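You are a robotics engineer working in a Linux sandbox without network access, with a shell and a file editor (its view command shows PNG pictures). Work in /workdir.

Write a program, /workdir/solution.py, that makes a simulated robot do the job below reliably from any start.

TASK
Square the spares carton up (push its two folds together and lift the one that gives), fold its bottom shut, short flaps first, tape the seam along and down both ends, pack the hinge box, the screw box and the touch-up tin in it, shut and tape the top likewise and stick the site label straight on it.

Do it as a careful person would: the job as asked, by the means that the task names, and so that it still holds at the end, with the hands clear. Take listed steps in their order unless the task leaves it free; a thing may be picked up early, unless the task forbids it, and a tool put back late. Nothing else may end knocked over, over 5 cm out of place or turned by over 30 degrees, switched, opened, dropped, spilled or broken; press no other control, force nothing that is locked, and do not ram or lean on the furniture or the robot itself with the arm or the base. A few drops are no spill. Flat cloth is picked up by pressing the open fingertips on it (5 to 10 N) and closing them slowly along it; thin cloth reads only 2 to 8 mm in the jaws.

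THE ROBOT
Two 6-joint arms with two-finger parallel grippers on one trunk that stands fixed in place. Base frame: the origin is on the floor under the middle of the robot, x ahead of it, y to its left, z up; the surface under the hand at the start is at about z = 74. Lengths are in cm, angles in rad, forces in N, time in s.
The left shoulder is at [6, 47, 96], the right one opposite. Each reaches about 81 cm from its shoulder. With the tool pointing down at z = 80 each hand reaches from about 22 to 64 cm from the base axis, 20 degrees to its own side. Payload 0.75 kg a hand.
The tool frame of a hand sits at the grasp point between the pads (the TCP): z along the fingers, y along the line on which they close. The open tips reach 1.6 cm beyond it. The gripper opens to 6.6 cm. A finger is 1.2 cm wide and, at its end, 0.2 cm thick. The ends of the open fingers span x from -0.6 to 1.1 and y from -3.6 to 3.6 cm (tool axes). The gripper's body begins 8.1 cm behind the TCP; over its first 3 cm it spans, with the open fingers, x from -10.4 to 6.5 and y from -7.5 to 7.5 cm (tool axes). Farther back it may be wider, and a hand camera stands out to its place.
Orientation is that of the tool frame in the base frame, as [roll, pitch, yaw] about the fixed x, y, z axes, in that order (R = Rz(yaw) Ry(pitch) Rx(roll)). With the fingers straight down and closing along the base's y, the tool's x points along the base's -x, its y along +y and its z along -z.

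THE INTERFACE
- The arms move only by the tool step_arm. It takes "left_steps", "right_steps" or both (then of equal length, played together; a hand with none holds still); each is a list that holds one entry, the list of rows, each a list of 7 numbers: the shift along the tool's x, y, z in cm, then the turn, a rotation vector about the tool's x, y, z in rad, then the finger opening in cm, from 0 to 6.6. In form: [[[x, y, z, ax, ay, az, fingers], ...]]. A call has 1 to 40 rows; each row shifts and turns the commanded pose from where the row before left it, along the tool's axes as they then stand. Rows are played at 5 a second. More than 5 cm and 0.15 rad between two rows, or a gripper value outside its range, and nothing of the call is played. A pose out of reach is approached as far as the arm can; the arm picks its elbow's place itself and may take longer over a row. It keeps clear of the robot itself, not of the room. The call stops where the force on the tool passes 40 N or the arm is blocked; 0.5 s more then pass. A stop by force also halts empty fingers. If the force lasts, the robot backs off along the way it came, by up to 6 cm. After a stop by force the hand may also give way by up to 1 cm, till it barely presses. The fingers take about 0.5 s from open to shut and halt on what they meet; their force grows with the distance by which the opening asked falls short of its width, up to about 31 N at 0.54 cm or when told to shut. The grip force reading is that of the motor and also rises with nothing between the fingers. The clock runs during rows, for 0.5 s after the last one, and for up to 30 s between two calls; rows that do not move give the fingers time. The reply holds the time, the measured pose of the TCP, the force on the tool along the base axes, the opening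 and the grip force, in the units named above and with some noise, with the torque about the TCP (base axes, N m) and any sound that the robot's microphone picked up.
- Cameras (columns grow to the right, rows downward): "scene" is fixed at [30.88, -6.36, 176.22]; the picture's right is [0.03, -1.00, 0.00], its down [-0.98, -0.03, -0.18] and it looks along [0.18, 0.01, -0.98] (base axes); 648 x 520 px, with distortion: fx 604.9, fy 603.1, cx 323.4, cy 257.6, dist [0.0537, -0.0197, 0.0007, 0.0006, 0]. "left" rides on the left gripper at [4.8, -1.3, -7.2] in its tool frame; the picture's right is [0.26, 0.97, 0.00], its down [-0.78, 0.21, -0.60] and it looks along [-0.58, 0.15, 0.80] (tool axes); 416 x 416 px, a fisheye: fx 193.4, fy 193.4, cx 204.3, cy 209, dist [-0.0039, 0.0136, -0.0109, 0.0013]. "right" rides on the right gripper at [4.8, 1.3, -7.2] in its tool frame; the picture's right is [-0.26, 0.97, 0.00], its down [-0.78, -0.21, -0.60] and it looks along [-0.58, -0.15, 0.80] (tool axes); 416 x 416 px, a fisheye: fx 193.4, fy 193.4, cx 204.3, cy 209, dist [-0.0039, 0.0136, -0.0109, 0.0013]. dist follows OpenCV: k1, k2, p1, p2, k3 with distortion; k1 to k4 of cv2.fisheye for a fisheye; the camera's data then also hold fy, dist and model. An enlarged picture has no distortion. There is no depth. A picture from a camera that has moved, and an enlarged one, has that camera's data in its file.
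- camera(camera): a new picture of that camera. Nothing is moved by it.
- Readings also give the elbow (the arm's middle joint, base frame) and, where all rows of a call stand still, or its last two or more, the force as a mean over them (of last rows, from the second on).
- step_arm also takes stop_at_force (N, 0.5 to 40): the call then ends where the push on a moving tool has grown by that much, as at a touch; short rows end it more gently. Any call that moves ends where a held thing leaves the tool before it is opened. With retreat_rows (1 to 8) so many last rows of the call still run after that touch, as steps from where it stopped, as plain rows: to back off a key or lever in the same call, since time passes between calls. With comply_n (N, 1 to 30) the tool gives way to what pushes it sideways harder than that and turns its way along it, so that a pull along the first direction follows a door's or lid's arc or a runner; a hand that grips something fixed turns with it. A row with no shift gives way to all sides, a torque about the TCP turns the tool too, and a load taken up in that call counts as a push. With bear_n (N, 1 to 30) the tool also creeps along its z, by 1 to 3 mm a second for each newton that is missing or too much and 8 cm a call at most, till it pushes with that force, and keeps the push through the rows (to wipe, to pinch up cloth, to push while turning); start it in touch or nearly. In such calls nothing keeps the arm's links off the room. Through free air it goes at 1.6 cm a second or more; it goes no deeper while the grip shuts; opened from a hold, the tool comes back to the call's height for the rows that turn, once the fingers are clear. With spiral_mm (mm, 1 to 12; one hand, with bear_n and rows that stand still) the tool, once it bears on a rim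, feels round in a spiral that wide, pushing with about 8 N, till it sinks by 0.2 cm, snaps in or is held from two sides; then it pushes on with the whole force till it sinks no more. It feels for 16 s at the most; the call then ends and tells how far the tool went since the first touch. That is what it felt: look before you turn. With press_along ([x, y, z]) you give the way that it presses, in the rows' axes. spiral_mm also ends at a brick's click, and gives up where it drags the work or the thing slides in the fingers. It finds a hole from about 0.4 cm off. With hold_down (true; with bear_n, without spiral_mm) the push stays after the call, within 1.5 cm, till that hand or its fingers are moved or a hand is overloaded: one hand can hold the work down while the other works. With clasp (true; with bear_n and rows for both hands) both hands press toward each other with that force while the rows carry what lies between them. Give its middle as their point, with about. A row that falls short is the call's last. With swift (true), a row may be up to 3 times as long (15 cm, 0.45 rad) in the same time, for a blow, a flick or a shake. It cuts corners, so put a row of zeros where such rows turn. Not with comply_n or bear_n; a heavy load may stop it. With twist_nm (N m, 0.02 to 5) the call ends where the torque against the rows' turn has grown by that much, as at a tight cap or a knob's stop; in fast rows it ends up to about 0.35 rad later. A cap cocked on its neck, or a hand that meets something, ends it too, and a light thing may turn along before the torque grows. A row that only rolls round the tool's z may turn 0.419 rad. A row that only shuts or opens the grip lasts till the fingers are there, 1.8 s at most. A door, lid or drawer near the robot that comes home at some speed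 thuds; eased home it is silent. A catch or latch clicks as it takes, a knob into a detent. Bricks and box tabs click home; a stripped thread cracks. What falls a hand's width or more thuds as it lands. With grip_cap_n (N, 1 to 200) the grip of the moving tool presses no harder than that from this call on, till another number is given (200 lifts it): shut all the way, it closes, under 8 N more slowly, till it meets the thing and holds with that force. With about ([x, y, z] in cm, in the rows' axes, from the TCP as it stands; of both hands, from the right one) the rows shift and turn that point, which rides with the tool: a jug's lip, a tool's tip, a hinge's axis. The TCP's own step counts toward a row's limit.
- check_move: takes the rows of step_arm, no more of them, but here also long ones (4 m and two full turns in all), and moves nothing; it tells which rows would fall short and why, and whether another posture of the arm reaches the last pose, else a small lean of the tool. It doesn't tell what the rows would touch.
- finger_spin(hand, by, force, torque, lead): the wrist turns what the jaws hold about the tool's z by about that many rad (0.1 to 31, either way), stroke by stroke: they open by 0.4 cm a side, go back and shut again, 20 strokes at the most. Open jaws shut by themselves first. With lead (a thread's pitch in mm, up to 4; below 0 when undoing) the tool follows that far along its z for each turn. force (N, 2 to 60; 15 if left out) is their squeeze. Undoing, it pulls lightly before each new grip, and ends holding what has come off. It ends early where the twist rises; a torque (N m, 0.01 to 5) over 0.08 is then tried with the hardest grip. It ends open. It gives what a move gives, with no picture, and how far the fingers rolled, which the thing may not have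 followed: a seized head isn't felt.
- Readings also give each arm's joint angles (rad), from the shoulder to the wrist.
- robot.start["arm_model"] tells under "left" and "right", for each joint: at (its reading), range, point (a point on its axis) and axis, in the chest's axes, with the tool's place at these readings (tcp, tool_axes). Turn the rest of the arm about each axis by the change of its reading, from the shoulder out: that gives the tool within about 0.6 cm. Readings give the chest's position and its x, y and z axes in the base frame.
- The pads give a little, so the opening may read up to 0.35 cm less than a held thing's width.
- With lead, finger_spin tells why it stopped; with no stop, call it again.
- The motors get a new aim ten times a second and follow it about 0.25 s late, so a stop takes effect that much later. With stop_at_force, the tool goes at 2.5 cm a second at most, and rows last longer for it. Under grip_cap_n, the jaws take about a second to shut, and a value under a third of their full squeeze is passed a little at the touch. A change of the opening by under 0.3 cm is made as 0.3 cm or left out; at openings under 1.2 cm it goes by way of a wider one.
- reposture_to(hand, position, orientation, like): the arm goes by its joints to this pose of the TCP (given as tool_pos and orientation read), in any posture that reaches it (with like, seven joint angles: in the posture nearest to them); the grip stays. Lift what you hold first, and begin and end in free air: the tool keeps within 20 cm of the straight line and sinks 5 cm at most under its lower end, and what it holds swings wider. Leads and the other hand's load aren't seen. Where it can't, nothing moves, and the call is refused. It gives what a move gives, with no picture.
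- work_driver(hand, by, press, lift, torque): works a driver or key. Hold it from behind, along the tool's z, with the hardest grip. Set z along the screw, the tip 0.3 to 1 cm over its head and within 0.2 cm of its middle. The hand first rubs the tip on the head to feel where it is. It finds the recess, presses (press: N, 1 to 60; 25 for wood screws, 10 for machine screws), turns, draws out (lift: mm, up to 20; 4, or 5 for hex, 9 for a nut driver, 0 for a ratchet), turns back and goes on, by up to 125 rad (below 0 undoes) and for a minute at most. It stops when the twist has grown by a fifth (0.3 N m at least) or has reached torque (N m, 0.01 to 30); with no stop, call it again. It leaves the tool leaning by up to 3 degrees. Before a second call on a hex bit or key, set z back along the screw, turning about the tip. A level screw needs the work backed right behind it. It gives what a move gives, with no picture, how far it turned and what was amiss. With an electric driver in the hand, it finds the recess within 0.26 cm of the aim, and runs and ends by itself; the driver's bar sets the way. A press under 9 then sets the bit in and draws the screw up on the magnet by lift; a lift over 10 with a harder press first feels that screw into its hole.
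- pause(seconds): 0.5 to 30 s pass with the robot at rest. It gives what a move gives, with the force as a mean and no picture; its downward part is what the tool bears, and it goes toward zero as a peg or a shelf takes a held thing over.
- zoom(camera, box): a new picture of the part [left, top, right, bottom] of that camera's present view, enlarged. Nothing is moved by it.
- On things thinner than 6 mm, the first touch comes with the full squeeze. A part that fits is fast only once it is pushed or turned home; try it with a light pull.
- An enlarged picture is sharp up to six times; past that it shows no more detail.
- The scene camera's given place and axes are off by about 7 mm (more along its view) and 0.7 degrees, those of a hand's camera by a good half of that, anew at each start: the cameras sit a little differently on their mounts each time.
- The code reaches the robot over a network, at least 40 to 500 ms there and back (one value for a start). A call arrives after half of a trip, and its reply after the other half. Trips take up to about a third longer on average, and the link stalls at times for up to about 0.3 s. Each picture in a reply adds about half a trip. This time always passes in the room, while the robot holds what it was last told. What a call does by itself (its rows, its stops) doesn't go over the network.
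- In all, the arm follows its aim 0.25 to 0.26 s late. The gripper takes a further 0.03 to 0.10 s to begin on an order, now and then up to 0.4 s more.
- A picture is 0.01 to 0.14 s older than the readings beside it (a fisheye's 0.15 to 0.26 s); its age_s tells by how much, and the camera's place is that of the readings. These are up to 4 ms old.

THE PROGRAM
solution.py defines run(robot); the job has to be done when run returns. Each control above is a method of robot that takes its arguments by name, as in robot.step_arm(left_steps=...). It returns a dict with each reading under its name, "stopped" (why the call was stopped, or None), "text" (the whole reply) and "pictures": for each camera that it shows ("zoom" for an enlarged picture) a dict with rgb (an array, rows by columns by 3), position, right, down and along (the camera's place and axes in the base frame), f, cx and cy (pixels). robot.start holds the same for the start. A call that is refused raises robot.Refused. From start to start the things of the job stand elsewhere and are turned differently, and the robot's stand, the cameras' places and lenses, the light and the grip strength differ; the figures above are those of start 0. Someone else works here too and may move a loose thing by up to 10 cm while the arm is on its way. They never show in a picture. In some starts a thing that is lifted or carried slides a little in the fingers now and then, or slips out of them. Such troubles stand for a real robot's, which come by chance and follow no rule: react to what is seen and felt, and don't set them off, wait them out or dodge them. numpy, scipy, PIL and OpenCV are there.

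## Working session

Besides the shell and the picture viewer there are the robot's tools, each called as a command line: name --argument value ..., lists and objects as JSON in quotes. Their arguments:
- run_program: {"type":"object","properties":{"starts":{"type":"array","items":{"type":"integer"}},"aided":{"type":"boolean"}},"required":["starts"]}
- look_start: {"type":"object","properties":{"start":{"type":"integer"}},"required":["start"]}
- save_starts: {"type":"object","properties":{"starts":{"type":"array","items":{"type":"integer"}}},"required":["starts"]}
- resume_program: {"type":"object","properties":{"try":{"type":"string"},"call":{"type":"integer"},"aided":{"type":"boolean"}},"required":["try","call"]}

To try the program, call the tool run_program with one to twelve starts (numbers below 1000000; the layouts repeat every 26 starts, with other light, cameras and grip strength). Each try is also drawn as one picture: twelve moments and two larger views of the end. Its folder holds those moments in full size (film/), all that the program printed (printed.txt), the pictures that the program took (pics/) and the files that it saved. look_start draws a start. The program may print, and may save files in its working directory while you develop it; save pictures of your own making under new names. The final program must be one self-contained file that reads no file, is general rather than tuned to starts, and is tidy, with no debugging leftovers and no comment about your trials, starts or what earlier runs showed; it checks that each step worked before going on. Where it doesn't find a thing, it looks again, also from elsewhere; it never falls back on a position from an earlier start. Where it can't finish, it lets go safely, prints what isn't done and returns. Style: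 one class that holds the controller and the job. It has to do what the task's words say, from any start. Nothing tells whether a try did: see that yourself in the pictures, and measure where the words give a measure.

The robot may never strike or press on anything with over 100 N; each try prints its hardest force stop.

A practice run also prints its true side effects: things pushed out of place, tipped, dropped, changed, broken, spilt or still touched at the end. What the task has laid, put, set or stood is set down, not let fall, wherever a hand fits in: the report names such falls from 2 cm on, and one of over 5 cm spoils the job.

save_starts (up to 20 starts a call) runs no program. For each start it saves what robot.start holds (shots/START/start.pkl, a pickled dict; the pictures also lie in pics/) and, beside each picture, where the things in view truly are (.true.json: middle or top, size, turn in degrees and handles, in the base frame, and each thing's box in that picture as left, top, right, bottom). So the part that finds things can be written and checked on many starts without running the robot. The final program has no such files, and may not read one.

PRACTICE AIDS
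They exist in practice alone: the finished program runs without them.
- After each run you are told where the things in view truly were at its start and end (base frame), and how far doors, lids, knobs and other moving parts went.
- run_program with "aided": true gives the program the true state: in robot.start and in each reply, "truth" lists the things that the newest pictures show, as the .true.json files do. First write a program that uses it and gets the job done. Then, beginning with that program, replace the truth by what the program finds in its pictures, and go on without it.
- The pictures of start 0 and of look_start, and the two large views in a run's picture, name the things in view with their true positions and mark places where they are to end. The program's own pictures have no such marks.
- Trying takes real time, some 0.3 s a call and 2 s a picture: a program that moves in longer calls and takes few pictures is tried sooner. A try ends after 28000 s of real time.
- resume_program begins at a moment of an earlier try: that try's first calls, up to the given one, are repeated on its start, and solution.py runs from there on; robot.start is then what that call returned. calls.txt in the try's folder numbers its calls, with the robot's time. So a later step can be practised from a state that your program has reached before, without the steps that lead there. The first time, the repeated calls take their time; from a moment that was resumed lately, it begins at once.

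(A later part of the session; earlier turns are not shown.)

```bash
cd /workdir/src && cat 25_scripts.py
```

```text
# ---------------------------------------------------------------- the moves
#
# A script is a list of steps. A step holds the arguments of Packer.move. With 'free' its hand finds its own way
# to the pose; 'passes' gives points that the work passes through, 'rests' those on which it comes to stand;
# 'holding' names the hands that must then have card in their jaws, 'sound' what must be heard.

REMARKS = ('passes', 'rests', 'holding', 'sound', 'settle', 'feel')
GRIP = pose([-3.4, -1.75, 2.3], np.diag([1.0, -1, -1]))  # the hand on the gun's handle, in the gun's frame
ROLLER = np.array([14.1, -5.2, 3.1])
GUN_BALLS = np.array([(3.65, 0.9, 2.9, 6), (10.5, -2.5, 2.9, 2.9), (14.1, -5.2, 1.5, 1.4), (14.1, -5.2, 4.7, 1.4), (-13.5, -1.75, 2.8, 1.9)])
DEEPEST = {'inverted': 135, 'upright': 127}  # how far the short flaps can be bent in
PLACES = {'hinge box': (-6.7, -17), 'screw box': (6.7, 17), 'tin': (0, 0)}  # where along the seam each is packed, and the hand's roll there
PITCH = 19  # the lean at which the hand's cameras fit between the long flaps
FLAP_OF = {'left': 0, 'right': 1}  # the short flap next to each hand while the seam runs across


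def both(make, *values):
    """The poses of both hands for each of the values."""
    return {hand: [make(hand, value) for value in values] for hand in HANDS}


def unloaded(*hands):
    return {hand: np.zeros(3) for hand in hands}


def opened(width, hands=HANDS):
    return {hand: width for hand in hands}


def pinching(frame, along, out, lean, side=1):
    """The hand with a flap between its pads, leaning along the crease."""
    return frame @ pose([along, 0, out], axes(-Z * cos(lean) - X * sin(lean), side * X))


def nudging(rim, i, angle, along=0, lean=45, swing=0, out=6.5):
    """The hand with its fingertips on the outside of a flap."""
    R = wall(rim, i)[:3, :3] @ Rz(swing) @ axes(Y * sin(lean) - Z * cos(lean), -Y)
    return tip_at(app(flap(rim, i, angle), [along, -0.2, out]), R, (0.6 * np.clip((angle + lean - 90) / 20, -1, 1), 0, 1.6))


def at_fold(spot, hand, across, up, lean, corner=-0.6, facing=1):
    """The hand beside the lying carton, leaning away from it, with a corner of its fingertips at this place."""
    inward = -SIDE[hand] * Y
    R = axes(inward * sin(lean) - Z * cos(lean), facing * inward)
    return placed(spot) @ tip_at([-1.5, across, up], R, (facing * corner, 0, 1.6))


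def flat_points(spot):
    return hull(lying([*spot[:3], 2]), 8.6, -18.8, 2)


def dragging(start, end):
    """Presses on the flat carton and draws it along."""
    def pressing(spot, up):
        return tip_at(app(placed(spot), [-2, -11, up]), axes(unit([0.2, 0.15, -1]), -X))
    return [dict(right=pressing(start, 6), jaws={'right': 6.6}, free=True),
            dict(right=[pressing(start, 1.3)] * 2, push={'right': [0 * Z, -12 * Z]}, speed=6),
            dict(right=pressing(end, 1.3), speed=6, passes=flat_points(end)),
            dict(right=[pressing(end, 1.3), pressing(end, 6)], push=unloaded('right'))]


def landing(hands, jaw):
    """Sets both hands' fingertips on the table, to feel its height; hands gives their poses at a height."""
    return [dict(left=hands('left', 6), jaws={'left': jaw}, free=True), dict(right=hands('right', 6), jaws={'right': jaw}, free=True),
            dict(both(hands, 1), speed=8, settle=HANDS),
            dict(both(hands, 0), push=dict.fromkeys(HANDS, -12 * Z), speed=3, wait=1, feel=HANDS)]


def shifting(start, end, lean=20, facing=1):
    """Takes the flat carton by its two folds and slides it; lean and facing are the left hand's."""
    def beside(hand, spot, away, up):
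        style = (lean, -0.6, facing) if hand == 'left' else (3, -0.6, -1)
        return at_fold(spot, hand, -8.5 + SIDE[hand] * (21.6 + away), up, *style)
    way = np.linspace(start[:3], end[:3], 4)
    return landing(lambda hand, up: beside(hand, start, 1.2, up), 5) + [
        dict(both(lambda hand, up: beside(hand, start, 1.2, up), 1), push=unloaded(*HANDS), speed=5),
        dict(both(lambda hand, away: beside(hand, start, away, 0.2), 1, 0), speed=4),
        dict(push={hand: -4 * SIDE[hand] * Rz(start[2])[:, 1] for hand in HANDS}),
        dict(both(lambda hand, spot: beside(hand, spot, 0, 0.2), *way), speed=7, passes=np.vstack([flat_points(s) for s in way])),
        dict(push=unloaded(*HANDS)),
        dict(both(lambda hand, up: beside(hand, end, 1.5, up), 0.7, 7))]


def arc(spot, angle, radius, press=0.0, lean=28):
    """The right hand on the short wall next to it, as that wall stands at this angle."""
    return at_fold(spot, 'right', -12 - radius * cos(angle) + press * sin(angle), 0.4 + radius * sin(angle) + press * cos(angle), lean, 0.6)


def squeezing(spot, height, force):
    """Pushes the flat carton's folds together, each at the height of its crease."""
    def right(across, up):
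        return at_fold(spot, 'right', across, up, 28, 0.6)
    across = Rz(spot[2])[:, 1]
    return landing(lambda hand, up: at_fold(spot, hand, *((13.6, up, 20) if hand == 'left' else (-31, up, 28))), 4) + [
        dict(right=right(-29.8, height + 0.9), push={'left': -16 * Z, 'right': 0 * Z}, speed=4),
        dict(right=right(-29.6, height + 0.2), speed=3, settle=['right']),
        dict(right=[right(-29.5, height), right(-28.4, height)], speed=2, passes=flat_points(spot)),
        dict(push={'left': -16 * Z - 0.4 * force * across, 'right': force * across}, wait=1)]


def levering(spot):
    """Lifts the right fold while it is still pushed."""
    across = Rz(spot[2])[:, 1]
    return [dict(right=arc(spot, 7, 16.5), speed=3),
            dict(right=[arc(spot, angle, 16.5) for angle in (13, 24, 35)], speed=4,
                 push={'left': [-14 * Z - 0.4 * force * across for force in (10, 6, 4)], 'right': [force * across for force in (10, 6, 4)]})]


def lowering(spot):
    """Lays the lifted fold down again."""
    return [dict(right=[arc(spot, angle, 16.4) for angle in (24, 13, 3)], push={'left': -8 * Z}, speed=5),
            dict(push=unloaded(*HANDS)),
            dict(left=[at_fold(spot, 'left', 14.5, up, 20) for up in (1, 7)], right=[at_fold(spot, 'right', -31, up, 28) for up in (2, 7)])]


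def raising(spot):
    """Swings the right fold up and far beyond square, as the card springs back."""
    return [dict(left=at_fold(spot, 'left', 13.6, -0.1, 40), right=arc(spot, 45, 16.4, -0.2), push={'left': -8 * Z, 'right': 0 * Z}, speed=5),
            dict(right=[arc(spot, angle, 16.4, -0.3) for angle in (60, 75, 90)], speed=6),
            dict(push=unloaded('left')),
            dict(left=[at_fold(spot, 'left', 15.5, 1, 40), at_fold(spot, 'left', 30, 19, 30)]),
            dict(right=[arc(spot, angle, 16.7, 0.2 * (angle > 120)) for angle in range(100, 141, 10)], speed=7,
                 passes=np.vstack([hull(lying([*spot[:3], angle]), 8.6, -18.8, angle) for angle in (110, 135)])),
            dict(right=[arc(spot, angle, 15, 0.6, 28 if angle > 110 else 45) for angle in range(135, 59, -15)], speed=8),
            dict(right=shifted(arc(spot, 60, 18, -2, 45), 8 * Z))]


def standing_up(spot, turn, end):
    """Pinches the short bottom flaps of the lying carton and stands it on its top flaps; turn is where it turns (x, y, lift)."""
    def hands(hand, rim, angle, out=6, lean=38):
        return pinching(flap(rim, FLAP_OF[hand], angle), 2.5 * SIDE[hand], out, -lean * SIDE[hand], SIDE[hand])

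    def first(hand, away):
        place = app(flap(lying(spot), FLAP_OF[hand], 0, spot[3]), [2.5 * SIDE[hand], 0, 6])
        return back(pose(place, hands(hand, square, 0)[:3, :3]), away) @ pose(R=Ry(2.5 * away))

    def turned(angle):
        x, y, yaw = np.array([turn[0], turn[1], end[2] - 90]) + max(0, 1 - angle / 45) * (middle - [turn[0], turn[1], end[2] - 90])
        height = TABLE + 2 + 13.7 * sin(angle) + 8.9 * cos(angle) + turn[2] * sin(angle)
        return pose([x, y, height], Rz(yaw) @ Ry(angle)) @ pose(-5.1 * X, np.column_stack([Y, -Z, -X]))

    middle = np.r_[app(lying(spot), -5.1 * Z)[:2], spot[2]]
    square, down = lying([*middle, 90]), placed(end, RIM['inverted'] + 0.1)
    way = [turned(angle) for angle in range(15, 91, 15)] + [shifted(down, 1.2 * Z)]
    return [dict(left=first('left', 6), jaws={'left': 3.5}, free=True), dict(right=first('right', 6), jaws={'right': 3.5}, free=True),
            dict(both(first, 0), speed=6),
            dict(jaws=opened(0), wait=3, grip_cap_n=200, holding=HANDS),
            dict(both(lambda hand, rim: hands(hand, rim, -10), turned(0)), speed=5),
            dict(both(lambda hand, rim: hands(hand, rim, -20), *way), speed=10, passes=np.vstack([hull(rim, 8.6, -18.8) for rim in way])),
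            dict(both(lambda hand, angle: hands(hand, down, angle), -20, -5), speed=4, rests=hull(down, 0, 0)),
            dict(jaws=opened(4), wait=3),
            dict(both(lambda hand, out: hands(hand, down, -5, out, 22), 11.5))]


def squaring(spot):
    """All that is done to the carton where it lies."""
    return squeezing(spot, 0.9, 17) + levering(spot) + raising(spot) + standing_up(np.r_[spot, 76], (38, -2, 0), (40, -2, 90))[:3]


def creasing(rim, deepest):
    """Bends both short flaps in so far that they stay nearly shut."""
    def hands(hand, angle, out=6.5):
        return nudging(rim, FLAP_OF[hand], angle, lean=float(np.interp(angle, (0, 90, 135), (35, 26, 23))), out=out)
    return [dict(left=hands('left', -30, 9), jaws={'left': 3}, free=True), dict(right=hands('right', -30, 9), jaws={'right': 3}, free=True),
            dict(both(hands, -20, *np.linspace(0, deepest, 10)), speed=10),
            dict(both(hands, *np.linspace(deepest - 15, 50, 5)), speed=10),
            dict(both(lambda hand, away: shifted(hands(hand, 50), away * (SIDE[hand] * rim[:3, 0] + Z)), 6))]


def carrying(state, start, end, lift):
    """Moves the carton by its upright long flaps."""
    def hands(hand, spot, up=0.0, away=0):
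        return back(pinching(flap(placed(spot, RIM[state] + up), 2 + (hand == 'left'), 0), 4, 6.5, 35 if hand == 'left' else 10), away)
    way, bottom = np.linspace(start[:3], end[:3], 5), TABLE - RIM[state]
    return [dict(left=hands('left', start, 0, 6), jaws={'left': 4}, free=True), dict(right=hands('right', start, 0, 6), jaws={'right': 4}, free=True),
            dict(both(hands, start), speed=8),
            dict(jaws=opened(0), wait=3, grip_cap_n=200, holding=HANDS),
            dict(both(lambda hand, spot: hands(hand, spot, lift), *way), speed=10,
                 passes=np.vstack([hull(placed(spot, RIM[state]), 8.6, bottom) for spot in way[1:]])),
            dict(both(lambda hand, spot: hands(hand, spot, 0.1), end), speed=4, rests=hull(placed(end), 0, 0)),
            dict(jaws=opened(3.5), wait=3),
            dict(both(lambda hand, away: hands(hand, end, 0, away), 6))]


def tucking(rim, rest):
    """The right hand's spread fingers hold both short flaps down while the left hand folds the left long flap over them."""
    def pinch(angle):
        return pinching(flap(rim, 3, angle), 9.5, 6.3, 65)

    def wedge(up):
        return rim @ tip_at([0, 1.5, up], axes(-Z, Y))
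    flare = (8.95 - 8.6 * sin(rest)) / math.tan(math.radians(21))
    return [dict(left=back(pinch(0), 6), jaws={'left': 4}, free=True), dict(right=wedge(10), jaws={'right': 3.5}, free=True),
            dict(left=pinch(0), speed=8),
            dict(jaws={'left': 0}, wait=3, grip_cap_n=200, holding=['left']),
            dict(right=wedge(8.6 * cos(rest) - 0.4 - flare), speed=8),
            dict(jaws={'right': 6.6}, wait=4),
            dict(right=wedge(-flare - 0.9), speed=3),
            dict(left=[pinch(angle) for angle in (10, 20, 30, 40)], push={'left': -5 * Z}, speed=5),
            dict(jaws={'right': 3}, push={'left': -2.5 * Z}, wait=2),
            dict(right=wedge(11), speed=10),
            dict(right=nudging(rim, 2, -25, 1, out=9), jaws={'right': 0}, free=True),
            dict(left=[pinch(angle) for angle in (50, 60, 71)], push={'left': -2.5 * Z}, speed=6),
            dict(left=[pinch(angle) for angle in (55, 40)], push=unloaded('left'), speed=6),
            dict(jaws={'left': 3}, wait=3),
            dict(left=back(pinch(40), 6))]


def closing(rim):
    """Folds both long flaps down and leaves the left hand's spread fingers holding them."""
    def left(*angles):
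        return [nudging(rim, 3, angle, swing=35) for angle in angles]

    def right(*angles):
        return [nudging(rim, 2, angle, 1) for angle in angles]

    def straddle(angle):
        return tip_at(app(flap(rim, 3, angle), [5, -0.3, 6.3]) + 2.45 * across, rim[:3, :3] @ axes(-X - Z, -Z), (0.6, 0, 1.6))
    across = rim[:3, 1]
    return [dict(left=left(-5)[0], jaws={'left': 0}, free=True), dict(right=right(-25)[0], jaws={'right': 0}, free=True),
            dict(left=left(15, 30, 45, 60, 75, 90), right=right(-20, -10, -3, 3, 5, 5), speed=6),
            dict(push={'left': -22 * Z}),
            dict(right=right(20, 35, 50, 65, 80, 90), speed=6,
                 push={'right': [-a * across - b * Z for a, b in ((6, 2), (6, 4), (5, 6), (3, 8), (1, 9), (0, 18))],
                       'left': [a * across - 22 * Z for a in (3, 3, 3, 2, 0, 0)]}),
            dict(left=left(75, 60, 35, 15), push=unloaded('left'), speed=8),
            dict(left=[shifted(left(15)[0], 4 * Z), shifted(straddle(30), 6 * Z), straddle(30)], jaws={'left': 4.6}),
            dict(left=[straddle(angle) for angle in (50, 65, 80, 90)], speed=6,
                 push={'left': [a * across - b * Z for a, b in ((1, 1), (2, 4), (1, 8), (0, 12))]}),
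            dict(right=back(right(90)[0], 8), push={'right': 0 * Z, 'left': -26 * Z})]


def taping(rim, grip):
    """Rolls the gun up the far end, along the seam and down the near end; the left hand keeps the carton still."""
    def rolling(*marks):
        poses = [rim @ tip_at([e, 0, z], axes(Y, -X * cos(slope) - Z * sin(slope)), ROLLER) @ grip for e, z, slope, _ in marks]
        return dict(right=poses, push={'right': [rim[:3, :3] @ mark[3] for mark in marks]}, speed=4)
    hold = nudging(rim, 3, 90, 3, swing=10, out=2)
    corner = [(-12.4 - 1.2 * cos(a), 0.3 + 1.2 * sin(a), 86, 4 * (X * cos(a) - Z * sin(a))) for a in (30, 60, 90)]
    return [dict(right=rolling((-16, -7, 90, 0 * X))['right'], free=True, load=gun_load(grip)),
            rolling((-13.6, -7, 90, 0 * X), (-13.6, -7, 90, 5 * X)),
            dict(rolling((-13.6, 0, 88, 5 * X)), sound='rip'),
            dict(rolling(*corner, (-4, 1.5, 84, -4 * Z)), sound='rip'),
            dict(push=unloaded('left')),
            dict(left=shifted(hold, 4 * Z), jaws={'left': 0}, free=True), dict(left=hold, speed=8),
            dict(push={'left': -24 * Z}),
            dict(rolling((4, 1.5, 65, -4 * Z), (12.4, 1.5, 42, -4 * Z), (14.5, 1.5, 37, -Z), (15, 0, 34, 0 * Z)), sound='rip'),
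            dict(rolling((13.6, 0, 34, -5 * X), (13.6, -6.2, 39, -5 * X)), sound='rip'),
            dict(rolling((16, -5.5, 45, 0 * X), (21, -3, 52, 0 * X)), sound='snap'),
            dict(right=rolling((19, 3, 60, 0 * X))['right']),
            dict(push=unloaded('left')), dict(left=back(hold, 7))]


def gun_load(grip):
    held = inv(grip)
    return {'balls': carried(held, GUN_BALLS), 'point': app(held, ROLLER), 'weight': 3.5, 'middle': app(held, [2, 0, 2.9])}


def taking(name, spot, hold, draw):
    """The left hand takes one of the goods with this hold and lifts it, after drawing it aside."""
    T = placed(spot) @ hold
    box = np.array(list(itertools.product(np.linspace(-0.5, 0.5, 5), (-0.5, 0.5), (0.5, 1)))) * GOODS[name]
    return [dict(left=shifted(T, 9 * Z), jaws={'left': 6.6}, free=True),
            dict(left=[shifted(T, 4 * Z), T], speed=8),
            dict(jaws={'left': 0}, wait=6, grip_cap_n=15),
            dict(left=[shifted(T, draw + 0.6 * Z), shifted(T, draw + 8 * Z)], speed=10, passes=app(placed(spot), box) + draw + 2 * Z)]


def goods_hold(along, turn, pitch):
    return pose(R=Rz(turn)) @ pose([along, 0, 2.4], axes(X * sin(pitch) - Z * cos(pitch), -X))


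def goods_load(name, hold):
    length, width, height = GOODS[name]
    balls = np.array([(x, 0, height / 2, 0.58 * width) for x in np.linspace(width - length, length - width, 3) / 2])
    return dict(NO_LOAD, balls=carried(inv(hold), balls), weight=1.5)


def setting_down(way, width):
    """The left hand lowers what it holds through these poses, lets go and goes back the same way."""
    return [dict(left=way[0], free=True), dict(left=way[1:-1], speed=10), dict(left=way[-1], speed=4),
            dict(jaws={'left': width + 1.1}, wait=3),
            dict(left=[back(way[-1], 3), *way[-3::-1]], speed=10)]


def parking(name, spot, hold):
    return setting_down([placed(spot, TABLE + up) @ hold for up in (8, 5, 2, 0.15)], GOODS[name][1])


def packing(name, spot, height=2.4):
    """Lowers one of the goods, held at this height over its bottom, between the upright flaps."""
    def hand(share, up):
        along, roll = np.multiply(PLACES[name], share)
        place = [along, -1.4, up + height * cos(roll) + GOODS[name][1] / 2 * abs(sin(roll))]
        return placed(spot, TABLE + 1) @ pose(place, Ry(-roll) @ Rz(-90) @ axes(X * sin(PITCH) - Z * cos(PITCH), -X))
    return setting_down([hand(0, 20), hand(0.3, 12), hand(0.9, 6), hand(1, 2), hand(1, 0)], GOODS[name][1])


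def peeling(spot, turn):
    """The left hand takes the label by the end that overhangs its feeder and draws it off."""
    def hand(away, up, short=0):
        return back(placed(spot, LABEL_HEIGHT) @ pose([-5.7 - away, 0, 0.5 + up], Rz(turn) @ axes(X * cos(20) - Z * sin(20), Y)), short)
    return [dict(left=hand(0, 0, 7), jaws={'left': 3}, free=True), dict(left=hand(0, 0), speed=5),
            dict(jaws={'left': 0}, wait=3, grip_cap_n=200),
            dict(left=[hand(2, 0.3), hand(5, 0.8), hand(9, 2), hand(12, 5), hand(12, 14)], speed=6)]


def clasping(hand, pivot, roll, slope, away=0.0):
    """The hand against a long wall of the shut carton, which is rolled about the line between the hands."""
    inward = SIDE[hand] * Y
    return pivot @ pose(R=Ry(roll)) @ tip_at(-inward * (8.9 + away + 0.6 * abs(sin(slope))), axes(inward * cos(slope) - Z * sin(slope), Z))


def sliding(start, end):
    """Slides the shut, inverted carton between both hands."""
    def hands(hand, spot, away=0):
        return clasping(hand, placed(spot, RIM['inverted'] - 6), 0, 35, away)
    way = np.linspace(start[:3], end[:3], 3)
    return [dict(left=hands('left', start, 3), jaws={'left': 5.5}, free=True), dict(right=hands('right', start, 3), jaws={'right': 5.5}, free=True),
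            dict(both(hands, start), speed=5),
            dict(push={hand: 4 * SIDE[hand] * Rz(start[2])[:, 1] for hand in HANDS}),
            dict(both(hands, *way), speed=5, passes=hull(placed(end), 18.8, 0), rests=hull(placed(end), 0, 0)),
            dict(push=unloaded(*HANDS)),
            dict(both(lambda hand, away: hands(hand, end, away), 3))]


def flipping(start, end):
    """Clasps the inverted carton by its long walls and turns it over in the air."""
    def rolled(hand, roll, height=94.0, away=0):
        return clasping(hand, placed(end, height), roll, 8 * cos(roll), away)
    pivot, rolls = placed(start, RIM['inverted'] - 7), range(0, 181, 15)
    swept = [hull(placed(end, 94) @ pose(R=Ry(roll)) @ pose(7 * Z), 0, -18.8) for roll in rolls[::2]]
    return [dict(left=clasping('left', pivot, 0, 8, 2.5), jaws={'left': 5.5}, free=True),
            dict(right=clasping('right', pivot, 0, 8, 2.5), jaws={'right': 5.5}, free=True),
            dict(both(lambda hand, away: clasping(hand, pivot, 0, 8, away), 0), speed=5),
            dict(push={hand: 9 * SIDE[hand] * pivot[:3, 1] for hand in HANDS}),
            dict(both(lambda hand, up: clasping(hand, shifted(pivot, up * Z), 0, 8), 3.3), speed=8),
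            dict(both(rolled, *rolls), speed=10, passes=np.vstack(swept)),
            dict(both(lambda hand, height: rolled(hand, 180, height), 84, 81.2), speed=6, rests=hull(placed(end), 0, 0), passes=hull(placed(end), 19, 0)),
            dict(push=unloaded(*HANDS)),
            dict(both(lambda hand, away: rolled(hand, 180, 82, away), 3), speed=6)]


def labelling(rim):
    """Lays the label, which hangs from the left hand, on the lid, and presses it down with the right."""
    def lay(e, z):
        return rim @ pose([e, -4.2, z], axes(-X * cos(20) - Z * sin(20), -Y))

    def dab(e, z):
        return rim @ tip_at([e, -4.3, z], axes(-Z * cos(25) - Y * sin(25), Y))

    def press(e):
        return [dict(right=dab(e, 2), speed=8), dict(right=[dab(e, 0.2)] * 2, push={'right': [0 * Z, -8 * Z]}, speed=3, wait=1)]

    def lift(e):
        return [dict(right=dab(e, 2), push=unloaded('right'), speed=5)]
    return [dict(left=lay(3.9, 11), free=True), dict(left=lay(3.9, 7), speed=6),
            dict(left=[lay(3.9, 5.5), lay(4.9, 3.5), lay(5.5, 1.2)], speed=3),
            dict(right=dab(-4, 6), jaws={'right': 0}, free=True),
            *press(-4), *lift(-4), *press(-1.5), *lift(-1.5), *press(1),
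            dict(left=lay(5.5, 1.8), jaws={'left': 1.4}, wait=2),
            dict(left=lay(9, 1.8), speed=2), dict(left=[lay(11, 3), lay(11, 8)], speed=6),
            *lift(1), *press(4.2), *lift(4.2), dict(right=dab(4.2, 8))]
```

```bash
cd /workdir/src && cat 40_motion.py 45_planning.py
```

```text
class Packer:
    """Drives the two soft arms in true space, looks at the work and does the job."""

    def __init__(self, robot):
        self.robot, self.now = robot, robot.start
        self.errors = {'left': np.zeros(18), 'right': np.zeros(18), 'scene': np.zeros(6)}
        self.q = {h: self.joints(h) for h in HANDS}
        self.sent = {h: pose(self.reading(h)[:3, 3], DOWN) for h in HANDS}
        self.jaw = {h: 6.6 for h in HANDS}
        self.trail = {h: np.zeros(6) for h in HANDS}
        self.push = {h: np.zeros(3) for h in HANDS}
        self.load = {h: NO_LOAD for h in HANDS}
        self.obstacles = dict(STAND)
        self.grey, self.spots, self.stations = {}, {}, {}
        self.edges, self.zone, self.grip_on_gun = None, np.zeros((0, 4)), GRIP
        self.heard = ''

    # ------------------------------------------------------------ readings

    def call(self, name, **arguments):
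        try:
            reply = getattr(self.robot, name)(**arguments)
        except self.robot.Refused as refusal:
            raise RuntimeError(f'{name} was refused: {refusal}')
        if 'left_tool_pos' in reply:
            self.now = reply
        self.heard += ''.join(line for line in reply['text'].split('\n') if 'heard' in line)
        return reply

    def reading(self, hand):
        return pose(self.now[hand + '_tool_pos'], Rotation.from_euler('xyz', self.now[hand + '_orientation']).as_matrix())

    def motors(self, hand):
        rough = np.delete(self.now[hand + '_joint angles'], 2)
        return ik_near(hand, self.reading(hand), rough)[0] if abs(rough[4]) > 0.1 and rough[2] > 0.3 else rough

    def joints(self, hand):
        return self.motors(hand) + self.errors[hand][:6]

    def place(self, hand, q):
        return footing(hand, self.errors[hand]) @ fk(hand, q)

    def tool(self, hand):
        return self.place(hand, self.joints(hand))

    def aim(self, hand):
        return self.place(hand, self.q[hand])

    def width(self, hand):
        return self.now[hand + '_gripper_width']

    # ------------------------------------------------------------ moving

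    def room(self, hand, q):
        """How far the nearest joint is from its stop."""
        motors = q - self.errors[hand][:6]
        return min((motors - LIMITS[:, 0]).min(), (LIMITS[:, 1] - motors).min())

    def posture(self, hand, T, flipped=False, near=None):
        T = inv(footing(hand, self.errors[hand])) @ T
        q, spare = ik(hand, T, flipped) if near is None else ik_near(hand, T, near)
        if spare < 0.3 or self.room(hand, q) < 0.03:
            raise RuntimeError(f'the {hand} hand cannot reach {T[:3, 3].round()}')
        return q

    def rows(self, keys, pushes, speed):
        """For each hand, rows of joint angles and push that run through its key poses (straight) or key postures."""
        paths = {h: [np.r_[self.q[h], self.push[h]]] for h in keys}
        for i in range(max(map(len, keys.values()))):
            count, excess = 1, 2
            while excess > 1.001:
                parts, excess = {}, 0
                for h in keys:
                    goal, q, push = keys[h][min(i, len(keys[h]) - 1)], paths[h][-1][:6], paths[h][-1][6:]
                    qs = [q]
                    for t in np.arange(1, count + 1) / count:
                        qs.append(q + (goal - q) * t if goal.ndim == 1 else self.posture(h, blend(self.place(h, q), goal, t), near=qs[-1]))
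                    final = fk(h, qs[-1])[:3, :3].T @ pushes[h][min(i, len(pushes[h]) - 1)] if h in pushes else push
                    parts[h] = np.hstack([qs, np.linspace(push, final, count + 1)])[1:]
                    excess = max(excess, norm(final - push) / count / 2.5)
                    for a, b in zip(qs, qs[1:]):
                        step, turn = apart(fk(h, a), fk(h, b))
                        excess = max(excess, step / min(speed / 5, 3.8), turn / min(speed / 60, 0.115), np.abs(b - a).max() / 0.2)
                if count > 300:
                    raise RuntimeError('a path runs through a singular posture')
                count = max(count + 1, math.ceil(count * excess))
            for h in keys:
                paths[h] += list(parts[h])
        return paths

    def order(self, hand, row, change):
        """The pose to ask for so that the soft arm comes to rest at the row's joint angles with the row's push."""
        q, load = row[:6], self.load[hand]
        self.trail[hand] = np.clip(self.trail[hand] + change[:6] / 0.003, -1, 1)
        down = TRAIL_DOWN + np.eye(6)[1] * 0.028 * max(0.0, math.sin(q[1] + CRANK + 0.1))
        friction = self.trail[hand] * np.where(self.trail[hand] > 0, TRAIL_UP, down)
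        bend = give(hand, q, row[6:], load['point']) + give(hand, q, load['weight'] * fk(hand, q)[2, :3], load['middle'])
        return fk(hand, q - self.errors[hand][:6] + bend + friction)

    def move(self, left=None, right=None, speed=18.0, jaws=None, push=None, wait=0, **options):
        """Moves through poses or postures; push gives the force that each hand is to exert at each of them."""
        keys = {h: [k] if isinstance(k, np.ndarray) else list(k) for h, k in zip(HANDS, (left, right)) if k is not None}
        pushes = {h: np.atleast_2d(force) for h, force in (push or {}).items()}
        for h in [*(jaws or {}), *pushes]:
            keys.setdefault(h, [self.q[h]])
        paths = {h: path + path[-1:] * wait for h, path in self.rows(keys, pushes, speed).items()}
        self.jaw.update(jaws or {})
        total = min(map(len, paths.values())) - 1
        for first in range(0, total, 40):
            last = min(total, first + 40)
            orders, steps = {h: [self.sent[h]] for h in paths}, {h + '_steps': [[]] for h in paths}
            for (h, path), i in itertools.product(paths.items(), range(first, last)):
                A, B = orders[h][-1], self.order(h, path[i + 1], path[i + 1] - path[i])
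                step, turn = apart(A, B)
                orders[h].append(blend(A, B, 1 / max(1, step / 4.95, turn / 0.149)))
                D = inv(A) @ orders[h][-1]
                steps[h + '_steps'][0].append(np.r_[D[:3, 3], rotvec(D[:3, :3]), self.jaw[h]].tolist())
            reply = self.call('step_arm', **steps, **options)
            if reply['stopped'] or 'out of reach' in reply['text']:
                self.catch_up(reply['text'], orders)
                raise RuntimeError('a move ended early: ' + (reply['stopped'] or 'out of reach'))
            for h, path in paths.items():
                self.sent[h], self.q[h], self.push[h] = orders[h][-1], path[last][:6], path[last][6:]

    def catch_up(self, text, orders):
        """Finds out where the commands stand after a call that ended early."""
        for h in HANDS:
            here = self.reading(h)
            if 'now the measured one' in text:
                self.sent[h] = here
            elif h in orders:
                way = [blend(A, B, t) for A, B in zip(orders[h], orders[h][1:]) for t in np.linspace(0, 1, 11)]
                self.sent[h] = min(way, key=lambda T: np.dot(apart(T, here), (1, 3)))
            else:
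                continue
            self.q[h], self.push[h] = self.joints(h), np.zeros(3)

    def grip(self, hands, width, **options):
        self.move(jaws={h: width for h in hands}, wait=3, **options)

    def relax(self, *hands):
        self.move(push={h: np.zeros(3) for h in hands})

    def settle(self, *hands):
        """In free air: takes what the hands are off their aim out of the moves that follow."""
        for h in hands:
            self.sent[h] = self.reading(h) @ inv(fk(h, self.q[h] - self.errors[h][:6])) @ self.sent[h]

    def reposture(self, hand, q):
        """Goes by the joints, as a wrist has to in order to flip over."""
        motors = q - self.errors[hand][:6]
        T = fk(hand, motors)
        reply = self.call('reposture_to', hand=hand, position=T[:3, 3].tolist(), like=np.insert(motors, 2, 0).tolist(),
                          orientation=Rotation.from_matrix(T[:3, :3]).as_euler('xyz').tolist())
        if reply['stopped']:
            self.catch_up(reply['text'], {hand: [self.reading(hand)] * 2})
            raise RuntimeError('a move ended early: ' + reply['stopped'])
        self.sent[hand], self.q[hand] = T, q

    # ------------------------------------------------------------ finding a free way

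    def balls(self, hand, q, jaw=None, load=None):
        T, elbow, wrist = links(hand, q)
        own = np.vstack([hand_balls(hand, self.jaw[hand] if jaw is None else jaw), (load or self.load[hand])['balls']])
        forearm = np.column_stack([np.linspace(wrist, elbow, 8), np.full(8, 3.6)])
        return carried(footing(hand, self.errors[hand]), np.vstack([carried(T, own), forearm]))

    def route(self, hand, goal, jaw, margin=2.5):
        """Postures up to the goal that keep clear of everything known, less so only near a tight start or end."""
        start, other = self.q[hand], self.balls(OTHER[hand], self.q[OTHER[hand]])
        low, high = LIMITS.T + self.errors[hand][:6] + [[0.1], [-0.1]]
        (low if goal[4] > 0 else high)[4] = math.copysign(0.25, goal[4])

        def body(q):
            return self.balls(hand, q, jaw)

        def distances(balls):
            return np.array([gap_between(balls, other)] + [gap(balls, o) for o in self.obstacles.values()])

        ends = [(body(q), distances(body(q)) - 0.25) for q in (start, goal)]

        def free(q):
            balls = body(q)
            need = np.min([slack + 0.2 * norm((balls - end)[:, :3]).max() for end, slack in ends], axis=0)
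            return np.all(distances(balls) >= np.minimum(need, margin))

        def clear(a, b):
            count = math.ceil((norm((body(a) - body(b))[:, :3]).max() + 5 * np.abs(a - b).max()) / 1.5) + 1
            return all(free(a + (b - a) * i / count) for i in sorted(range(1, count + 1), key=lambda i: i * 0.618 % 1))

        def tree(q):
            T = fk(hand, q)
            ways = [[q]]
            for step in (-4 * T[:3, 2], -8 * T[:3, 2], 6 * Z, 12 * Z, 22 * Z, 8 * Z - 5 * T[:3, 2],
                         8 * unit(shoulder(hand) - T[:3, 3]) - 8 * T[:3, 2]):
                out, spare = ik_near(hand, shifted(T, step), q)
                if spare > 1 and np.all(out > low) and np.all(out < high) and clear(q, out):
                    ways.append([q, out])
            return ways

        def shortcut(way):
            if len(way) == 1:
                return []
            i = next(i for i in range(len(way) - 1, 0, -1) if i == 1 or clear(way[0], way[i]))
            return [way[i]] + shortcut(way[i:])

        if clear(start, goal):
            return [goal]
        trees, random = (tree(start), tree(goal)), np.random.default_rng(0)
        for a, b in sorted(itertools.product(*trees), key=lambda pair: np.abs(pair[0][-1] - pair[1][-1]) @ SWEEP):
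            if clear(a[-1], b[-1]):
                return shortcut(a + b[::-1])
        for i in range(1500):
            aim = np.clip(start + random.random() * (goal - start) + random.normal(0, 0.25 + i / 1500, 6), low, high)
            way = min(trees[i % 2], key=lambda w: np.abs(w[-1] - aim) @ SWEEP)
            new = way[-1] + (aim - way[-1]) * min(1, 25 / (np.abs(way[-1] - aim) @ SWEEP))
            if clear(way[-1], new):
                trees[i % 2].append(way + [new])
                for rest in sorted(trees[1 - i % 2], key=lambda w: np.abs(w[-1] - new) @ SWEEP)[:2]:
                    if clear(new, rest[-1]):
                        return shortcut((way + [new] + rest[::-1])[::-1 if i % 2 else 1])
        raise RuntimeError(f'no free way for the {hand} hand')

    def travel(self, hand, goal, jaw=None, **options):
        """Goes through free air to a pose or posture, round all that is known."""
        goal = goal if goal.ndim == 1 else self.posture(hand, goal)
        jaw = self.jaw[hand] if jaw is None else jaw
        if goal[4] * self.q[hand][4] < 0:
            roll, bend = (goal + self.q[hand])[[3, 5]] / 2, 0.3 * np.sign(goal[4])
            self.travel(hand, np.array([0.35, -0.6, 2.1, roll[0], -bend, roll[1]]), jaw)
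            self.reposture(hand, np.array([0.35, -0.6, 2.1, roll[0], bend, roll[1]]))
        self.move(**{hand: self.route(hand, goal, max(jaw, self.jaw[hand]))}, jaws={hand: jaw}, wait=1, **options)
        self.settle(hand)


    # ------------------------------------------------------------ planning

    def trace(self, script):
        """Follows a script on paper: the postures for its free steps, what each pose has to spare (cm) and the balls that it sweeps."""
        postures, spares, swept = {}, [], []
        for hand in HANDS:
            runs, jaw, load = [], self.jaw[hand], self.load[hand]
            for number, step in enumerate(script):
                jaw, poses = step.get('jaws', {}).get(hand, jaw), step.get(hand, [])
                for T in [poses] if isinstance(poses, np.ndarray) else poses:
                    load = step.get('load', load)
                    if step.get('free') or not runs:
                        runs.append((number, []))
                    runs[-1][1].append((inv(footing(hand, self.errors[hand])) @ T, jaw, load))
            for number, run in runs:
                qs, spare = self.chain(hand, [T for T, _, _ in run], 0)
                if min(spare) < 1:
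                    qs, spare = max((qs, spare), self.chain(hand, [T for T, _, _ in run], 1), key=lambda option: np.minimum(option[1], 1).sum())
                postures[number], spares = qs[0], spares + spare
                swept += [self.balls(hand, q, jaw, load) for q, (_, jaw, load) in zip(qs, run)]
        for points in (step['passes'] for step in script if 'passes' in step):
            swept.append(np.column_stack([points, np.zeros(len(points))]))
        return postures, spares, swept

    def chain(self, hand, poses, flipped):
        qs, spare = [ik(hand, poses[0], flipped)[0]], []
        for T in poses:
            q, reach = ik_near(hand, T, qs[-1])
            qs.append(q)
            spare.append(min(reach + 0.3, 25 * self.room(hand, q), (-20 if flipped else 20) * q[4] - 3))
        return qs[1:], spare

    def margins(self, script, names):
        """All that a script has to spare: in reach, from these obstacles and on the table's top."""
        _, spares, swept = self.trace(script)
        starts, balls = np.cumsum([0] + [len(b) for b in swept[:-1]]), np.vstack(swept)
        clear = np.min([gaps(balls, self.obstacles[name]) for name in names if name in self.obstacles], axis=0)
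        support = [step['rests'][:, 0].min() - self.edges[0] + 3.5 for step in script if 'rests' in step]
        return np.r_[spares, np.minimum.reduceat(clear, starts), support]

    def arrange(self, script, usual):
        """The values (x, y, yaw, ...) near the usual ones that leave the script most room."""
        def values(x):
            return np.array(usual) + (x - 10) * np.array([2, 2, 4, 2, 2, 2])[:len(x)]

        def shortfalls(x):
            return np.r_[np.maximum(0, 2 - self.margins(script(values(x)), FIXED)) ** 1.5, 0.1 * (x - 10)]
        results = []
        for first in ((0, 0), (-2, -2), (0, -3), (-1, 2), (0, 4)):
            results.append(least_squares(shortfalls, 10 + np.pad(first, (0, len(usual) - 2)), diff_step=0.003, x_scale=0.1,
                                         xtol=0.003, ftol=0.02, max_nfev=12))
            if results[-1].fun.max() < 2.5:
                break
        return values(min(results, key=lambda result: result.cost).x)

    def choose(self, script, options, names):
        """The first of the options that leaves the script room enough, else the one that leaves most; and that room."""
        best = (None, -99)
        for option in options:
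            best = max(best, (option, self.margins(script(*option), names).min()), key=lambda pair: pair[1])
            if best[1] > 0.8:
                break
        return best

    def play(self, script):
        postures, spares, _ = self.trace(script)
        if min(spares, default=1) < 0.6:
            raise RuntimeError('the work is out of reach')
        table = dict.fromkeys(HANDS, 0 * Z)
        for number, step in enumerate(script):
            self.heard = ''
            if step.get('free'):
                hand = 'left' if 'left' in step else 'right'
                self.travel(hand, postures[number], step.get('jaws', {}).get(hand))
            else:
                self.move(**{key: [shifted(T, table[key]) for T in np.reshape(value, (-1, 4, 4))] if key in HANDS else value
                             for key, value in step.items() if key not in REMARKS})
            self.settle(*step.get('settle', ()))
            for hand in step.get('feel', ()):
                table[hand] = (self.tool(hand) - self.aim(hand))[2, 3] * Z
                if table[hand][2] > 0.4:
                    raise RuntimeError(f'the {hand} hand did not come down to the table')
            if any(not 0.05 < self.width(hand) < 0.9 for hand in step.get('holding', ())):
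                raise RuntimeError('a flap is not in the jaws')
            if step.get('sound', '') not in self.heard:
                raise RuntimeError('the tape did not ' + step['sound'])
```

```bash
cd /workdir/src && cat 50_seeing.py 55_finding.py
```

```text
    # ------------------------------------------------------------ looking

    def view(self, camera, picture):
        """A picture with what is needed to measure in it."""
        if camera not in self.grey:
            self.grey[camera] = table_grey(picture)
        arms = [self.balls(h, self.joints(h), self.width(h)) for h in HANDS if h != camera]
        if camera in HANDS:
            arms.append(carried(self.tool(camera), finger_balls(self.width(camera)) * [1, 1, 1, 1.35]))
        view = {'camera': camera, 'picture': picture, 'maps': colour_maps(picture, self.grey[camera]),
                'arms': np.vstack(arms), 'mount': camera_pose(picture)}
        if camera in HANDS:
            view.update(motors=self.motors(camera), mount=inv(self.reading(camera)) @ view['mount'])
        return view

    def look(self, camera):
        return self.view(camera, self.call('camera', camera=camera)['pictures'][camera])

    def eye(self, view, error=None):
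        """Where the camera of a view truly was."""
        camera = view['camera']
        error = self.errors[camera] if error is None else error
        T = view['mount'] @ offset(error[-6:])
        return footing(camera, error) @ fk(camera, view['motors'] + error[:6]) @ T if camera in HANDS else T

    def overhead(self, views, points, colours):
        """The colours' maps at these points, blended from all views, and the weight that each view has at each point."""
        sums, weights = dict.fromkeys(colours, 0), []
        for view in views:
            eye = self.eye(view)
            pixels, way = project(view['picture'], eye, points), eye[:3, 3] - points
            weight = sample(view['maps']['known'], pixels) * ramp(way[..., 2] / norm(way), 0.55, 0.9) * (way @ eye[:3, 2] < 0)
            weights.append(weight * ~hidden(eye[:3, 3], points, view['arms']) * np.minimum(view['picture']['f'] / norm(way), 10))
            for c in colours:
                sums[c] = sums[c] + (sample(view['maps'][c], pixels).T * weights[-1].T).T
        return {c: np.float32(sums[c].T / (sum(weights).T + 0.05)).T for c in colours}, np.array(weights)

    def table_edge(self, views, points, contrast):
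        """The first row of these points on the table's plane at which the table ends in a straight line, or the view does."""
        maps, weights = self.overhead(views, points, ['rgb'])
        usable = (weights.sum(axis=0) > 1) & (np.abs(app(inv(placed(self.spots['flat'])), points) + 8.5 * Y) > (16, 23, 1)).any(axis=-1)
        change = np.ma.masked_array(maps['rgb'][4:] - maps['rgb'][:-4], np.dstack([~(usable[4:] & usable[:-4])] * 3))
        strength = norm(np.ma.median(change, axis=1).filled(1))
        return points[3 + np.argmax(np.r_[strength, 1] > contrast), 0]

    def match(self, views, name, spot, reach, turns):
        """The best match of a thing within reach (cm) of a spot and at these turns from it: its score, up to 1, and its spot."""
        parts = shape(name, spot)
        height = max(p[1][2, 3] for p in parts)
        radius = max(norm(p[1][:2, 3] - spot[:2]) + norm(p[2]) for p in parts) + 2
        step = max(0.3, radius / 50)
        inner, outer = (np.arange(-int(r / step), int(r / step) + 1) * step for r in (radius, radius + reach))
        maps, weights = self.overhead(views, grid(spot[0] + outer, spot[1] + outer, height), {p[0] for p in parts} - {'any'})
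        unseen = np.float32(0.35 * ramp(weights.sum(axis=0), 0.5, 0))
        origin = np.average([self.eye(view)[:3, 3] for view in views], axis=0, weights=weights.sum(axis=(1, 2)) + 1e-9)
        best = (-1, spot)
        for turn in turns:
            turned = np.r_[spot[:2], spot[2] + turn, spot[3:]]
            seen, score = cast(origin, grid(spot[0] + inner, spot[1] + inner, height), shape(name, turned)), 0
            for colour, values in maps.items():
                inside = seen == colour
                around = (cv2.blur(np.float32(inside), (9, 9)) > 0.1) & ~inside & (seen != 'any')
                template = np.float32(inside / max(1, inside.sum()) - around / max(1, around.sum()))
                score = score + cv2.matchTemplate(values + unseen, template, cv2.TM_CCORR) / len(maps)
            where = np.array(np.unravel_index(score.argmax(), score.shape))
            if score.max() > best[0]:
                best = (float(score.max()), np.r_[turned[:2] + (where - (len(score) - 1) / 2) * step, turned[2:]])
        return best

    def fit(self, views, spots, reaches, calibrate=False):
        """Moves the things (and the cameras' and joints' errors) till their outlines lie on those in the views.

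        Gives the spots, and for each thing the share of its outline that was found there.
        """
        state = {name: np.array(spot, float) for name, spot in spots.items()}
        prior = {name: (spot.copy(), SPOT_SPREAD[:len(spot)]) for name, spot in state.items()}
        for camera in {view['camera'] for view in views} if calibrate else ():
            state[camera] = self.errors[camera].copy()
            prior[camera] = (0, ERROR_SPREAD[camera in HANDS])
        ends = np.cumsum([0] + [len(x) for x in state.values()])
        columns = {key: slice(a, b) for key, a, b in zip(state, ends, ends[1:])}
        for reach in reaches:
            bodies = {name: [shape(name, state[name] + d) for d in nudges(prior[name][1])] for name in spots}
            slopes, misses, noise, names, sought = [], [], [], [], dict.fromkeys(spots, 0)
            for view in views:
                camera, picture = view['camera'], view['picture']
                eyes = [self.eye(view, state[camera] + d) for d in nudges(prior[camera][1])] if calibrate else [self.eye(view)]
                for name, body in bodies.items():
                    index, local, found, normal, count = outline(view, eyes[0], body[0], reach)
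                    sought[name] += count
                    if len(index) < 4:
                        continue
                    points = [placed_points(parts, index, local) for parts in body]
                    slope = np.zeros((len(index), ends[-1]))
                    for key, pairs in ((name, [(eyes[0], p) for p in points]), (camera, [(e, points[0]) for e in eyes])):
                        miss = np.column_stack([((project(picture, *pair) - found) * normal).sum(axis=1) for pair in pairs])
                        if key in columns:
                            slope[:, columns[key]] = (miss[:, 1:] - miss[:, :1]) / NUDGE
                    pixel = norm(points[0] - eyes[0][:3, 3]) / picture['f']
                    slopes.append(slope), misses.append(miss[:, 0]), noise.append(np.hypot(0.4, max(0.06, reach / 5) / pixel))
                    names += [name] * len(index)
            if not names:
                return spots, dict.fromkeys(spots, 0.0)
            noise = np.concatenate(noise)
            slope, miss = np.vstack(slopes) / noise[:, None], np.concatenate(misses) / noise
            drift, step = np.concatenate([(state[key] - prior[key][0]) / prior[key][1] for key in state]), np.zeros(ends[-1])
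            for _ in range(8):
                weighted = slope.T / (1 + (miss + slope @ step) ** 2) / 6
                step = -np.linalg.solve(weighted @ slope + np.eye(ends[-1]), weighted @ miss + drift)
            for key in state:
                state[key] += step[columns[key]] * prior[key][1]
        for camera in state.keys() - spots.keys():
            if camera in HANDS:
                self.q[camera] = self.q[camera] + (state[camera] - self.errors[camera])[:6]
            self.errors[camera] = state[camera]
        close = np.array(names)[np.abs(miss + slope @ step) < 2]
        return {name: state[name] for name in spots}, {name: (close == name).sum() / max(sought[name], 12) for name in spots}

    # ------------------------------------------------------------ finding the things

    def note(self, name, spot):
        self.spots[name] = np.array(spot, float)
        self.obstacles['carton' if name in CARTON else name] = bulk(name, spot)

    def find(self, name, views, reach=12, search=False):
        """Looks for a thing where it was last seen, then within reach (cm) of there; tells whether it was found."""
        def fitted(guess):
            spots, shares = self.fit(views, {name: guess}, (2, 1.2, 0.7, 0.4, 0.3))
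            return shares[name], spots[name]
        share, spot = (0, None) if search else fitted(self.spots[name])
        if share < 0.8:
            guess = self.match(views, name, self.spots[name], reach, TURNS.get(name, range(-24, 25, 6)))[1]
            share, spot = max((share, spot), fitted(guess), key=lambda result: result[0])
        if share > 0.4:
            self.note(name, spot)
        return share > 0.4

    def withdraw(self, *hands):
        for hand in hands or HANDS:
            self.travel(hand, REST, speed=25)

    def view_from_above(self, hand, place):
        """A picture of a place on the table, by a hand's camera."""
        way = np.r_[place[:2], 104] - shoulder(hand)
        heading, distance = math.degrees(math.atan2(way[1], way[0])), np.clip(norm(way), 25, 46)
        R = Rz(heading) @ DOWN @ Ry(10 - min(norm(way) - distance, 30))
        self.travel(hand, pose(shoulder(hand) + distance * unit(way) + 8 * Z * ('carton' in self.obstacles), R))
        return self.look(hand)

    def locate(self, name, guess=None, reach=12):
        """Finds a thing with the scene camera or, failing that, with a hand's camera as well."""
        if guess is not None:
            self.note(name, guess)
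        views = [self.look('scene')]
        if not self.find(name, views, reach):
            hand = 'left' if self.spots[name][1] > -20 else 'right'
            self.withdraw(hand)
            if not self.find(name, [self.look('scene'), self.view_from_above(hand, self.spots[name])], 2 * reach):
                raise RuntimeError(f'the {name} {"carton " * (name in CARTON)}is not to be seen')
        return self.spots[name]

    def sights(self, hand, target):
        """Postures, as unlike as can be, from which a hand's camera sees the target."""
        found, random = [], np.random.default_rng(0)
        heading, other = math.degrees(math.atan2(*(target - shoulder(hand))[1::-1])), self.balls(OTHER[hand], self.q[OTHER[hand]])
        for _ in range(600):
            wrist = shoulder(hand) + Rz(heading + random.uniform(-35, 35)) @ [random.uniform(28, 56), 0, random.uniform(4, 30)]
            R = axes(target - wrist, -Rz(heading)[:, 0]) @ Rz(random.uniform(-100, 100)) @ Ry(random.uniform(-5, 30)) @ Rx(random.uniform(-25, 25))
            q, spare = ik(hand, pose(wrist + HAND * R[:, 2], R))
            if spare > 2 and self.room(hand, q) > 0.3 and q[4] > 0.4:
                balls = self.balls(hand, q)
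                if min(gap(balls, obstacle) for obstacle in self.obstacles.values()) > 3 and gap_between(balls, other) > 5:
                    found.append(q)
        chosen = [self.q[hand]]
        for _ in range(9):
            chosen.append(max(found, key=lambda q: norm((q - np.array(chosen)) * [2, 2, 2, 1, 1.5, 0.7]).min()))
        for i in range(1, 9):
            chosen[i:] = sorted(chosen[i:], key=lambda q: np.abs(q - chosen[i - 1]).max())
        return chosen[1:]

    def survey(self):
        """Looks at the bench from many sides, to find all things and how far the joints and cameras are off."""
        self.obstacles['unknown'] = block(pose([60, 0, 78]), [200, 200, 12]) + block(pose([80, -15, 90]), [40, 80, 26])
        self.spots = {name: np.array(middle, float) for name, (middle, _) in SEARCH.items()}
        self.withdraw()
        views = [self.look('scene')]
        if not self.find('flat', views, SEARCH['flat'][1], True):
            self.locate('flat')
        first = self.spots['flat']
        for hand in HANDS:
            for q in self.sights(hand, app(placed(first), [0, -8.5, 1])):
                self.travel(hand, q, speed=25)
                views.append(self.look(hand))
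            for x, y in ((42, 22), (50, 32)) if hand == 'left' else ((48, -52),):
                self.travel(hand, pose([x, y, 100], DOWN @ Ry(10)), speed=25)
                views.append(self.look(hand))
            self.withdraw(hand)
        if norm((self.locate('flat') - first) * [1, 1, 0.3]) > 0.5:
            raise RuntimeError('the carton was moved during the survey')
        spots, shares = self.fit(views, {'flat': first}, (5, 4, 3, 2, 1.2, 0.7, 0.4), calibrate=True)
        if shares['flat'] < 0.3:
            raise RuntimeError('the views do not agree')
        self.note('flat', spots['flat'])
        for name in ('label', 'gun', *GOODS):
            if not self.find(name, views, SEARCH[name][1], True):
                self.locate(name, reach=SEARCH[name][1])
        things = {name: self.spots[name] for name in ('flat', 'label', 'gun', *GOODS)}
        for name, spot in self.fit(views, things, (0.7, 0.4, 0.3), calibrate=True)[0].items():
            self.note(name, spot)
        self.note('leaflet', self.match(views, 'leaflet', self.spots['leaflet'], SEARCH['leaflet'][1], TURNS['leaflet'])[1])
        front = self.table_edge(views, grid(np.arange(39, 19, -0.25), np.arange(-60, 30, 0.5), TABLE), 0.07)[0]
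        left = self.table_edge(views, grid(np.arange(front + 2, 72, 0.5), np.arange(24, 50, 0.25), TABLE).swapaxes(0, 1), 0.2)[1]
        self.edges = (front, left)
        del self.obstacles['unknown']
```

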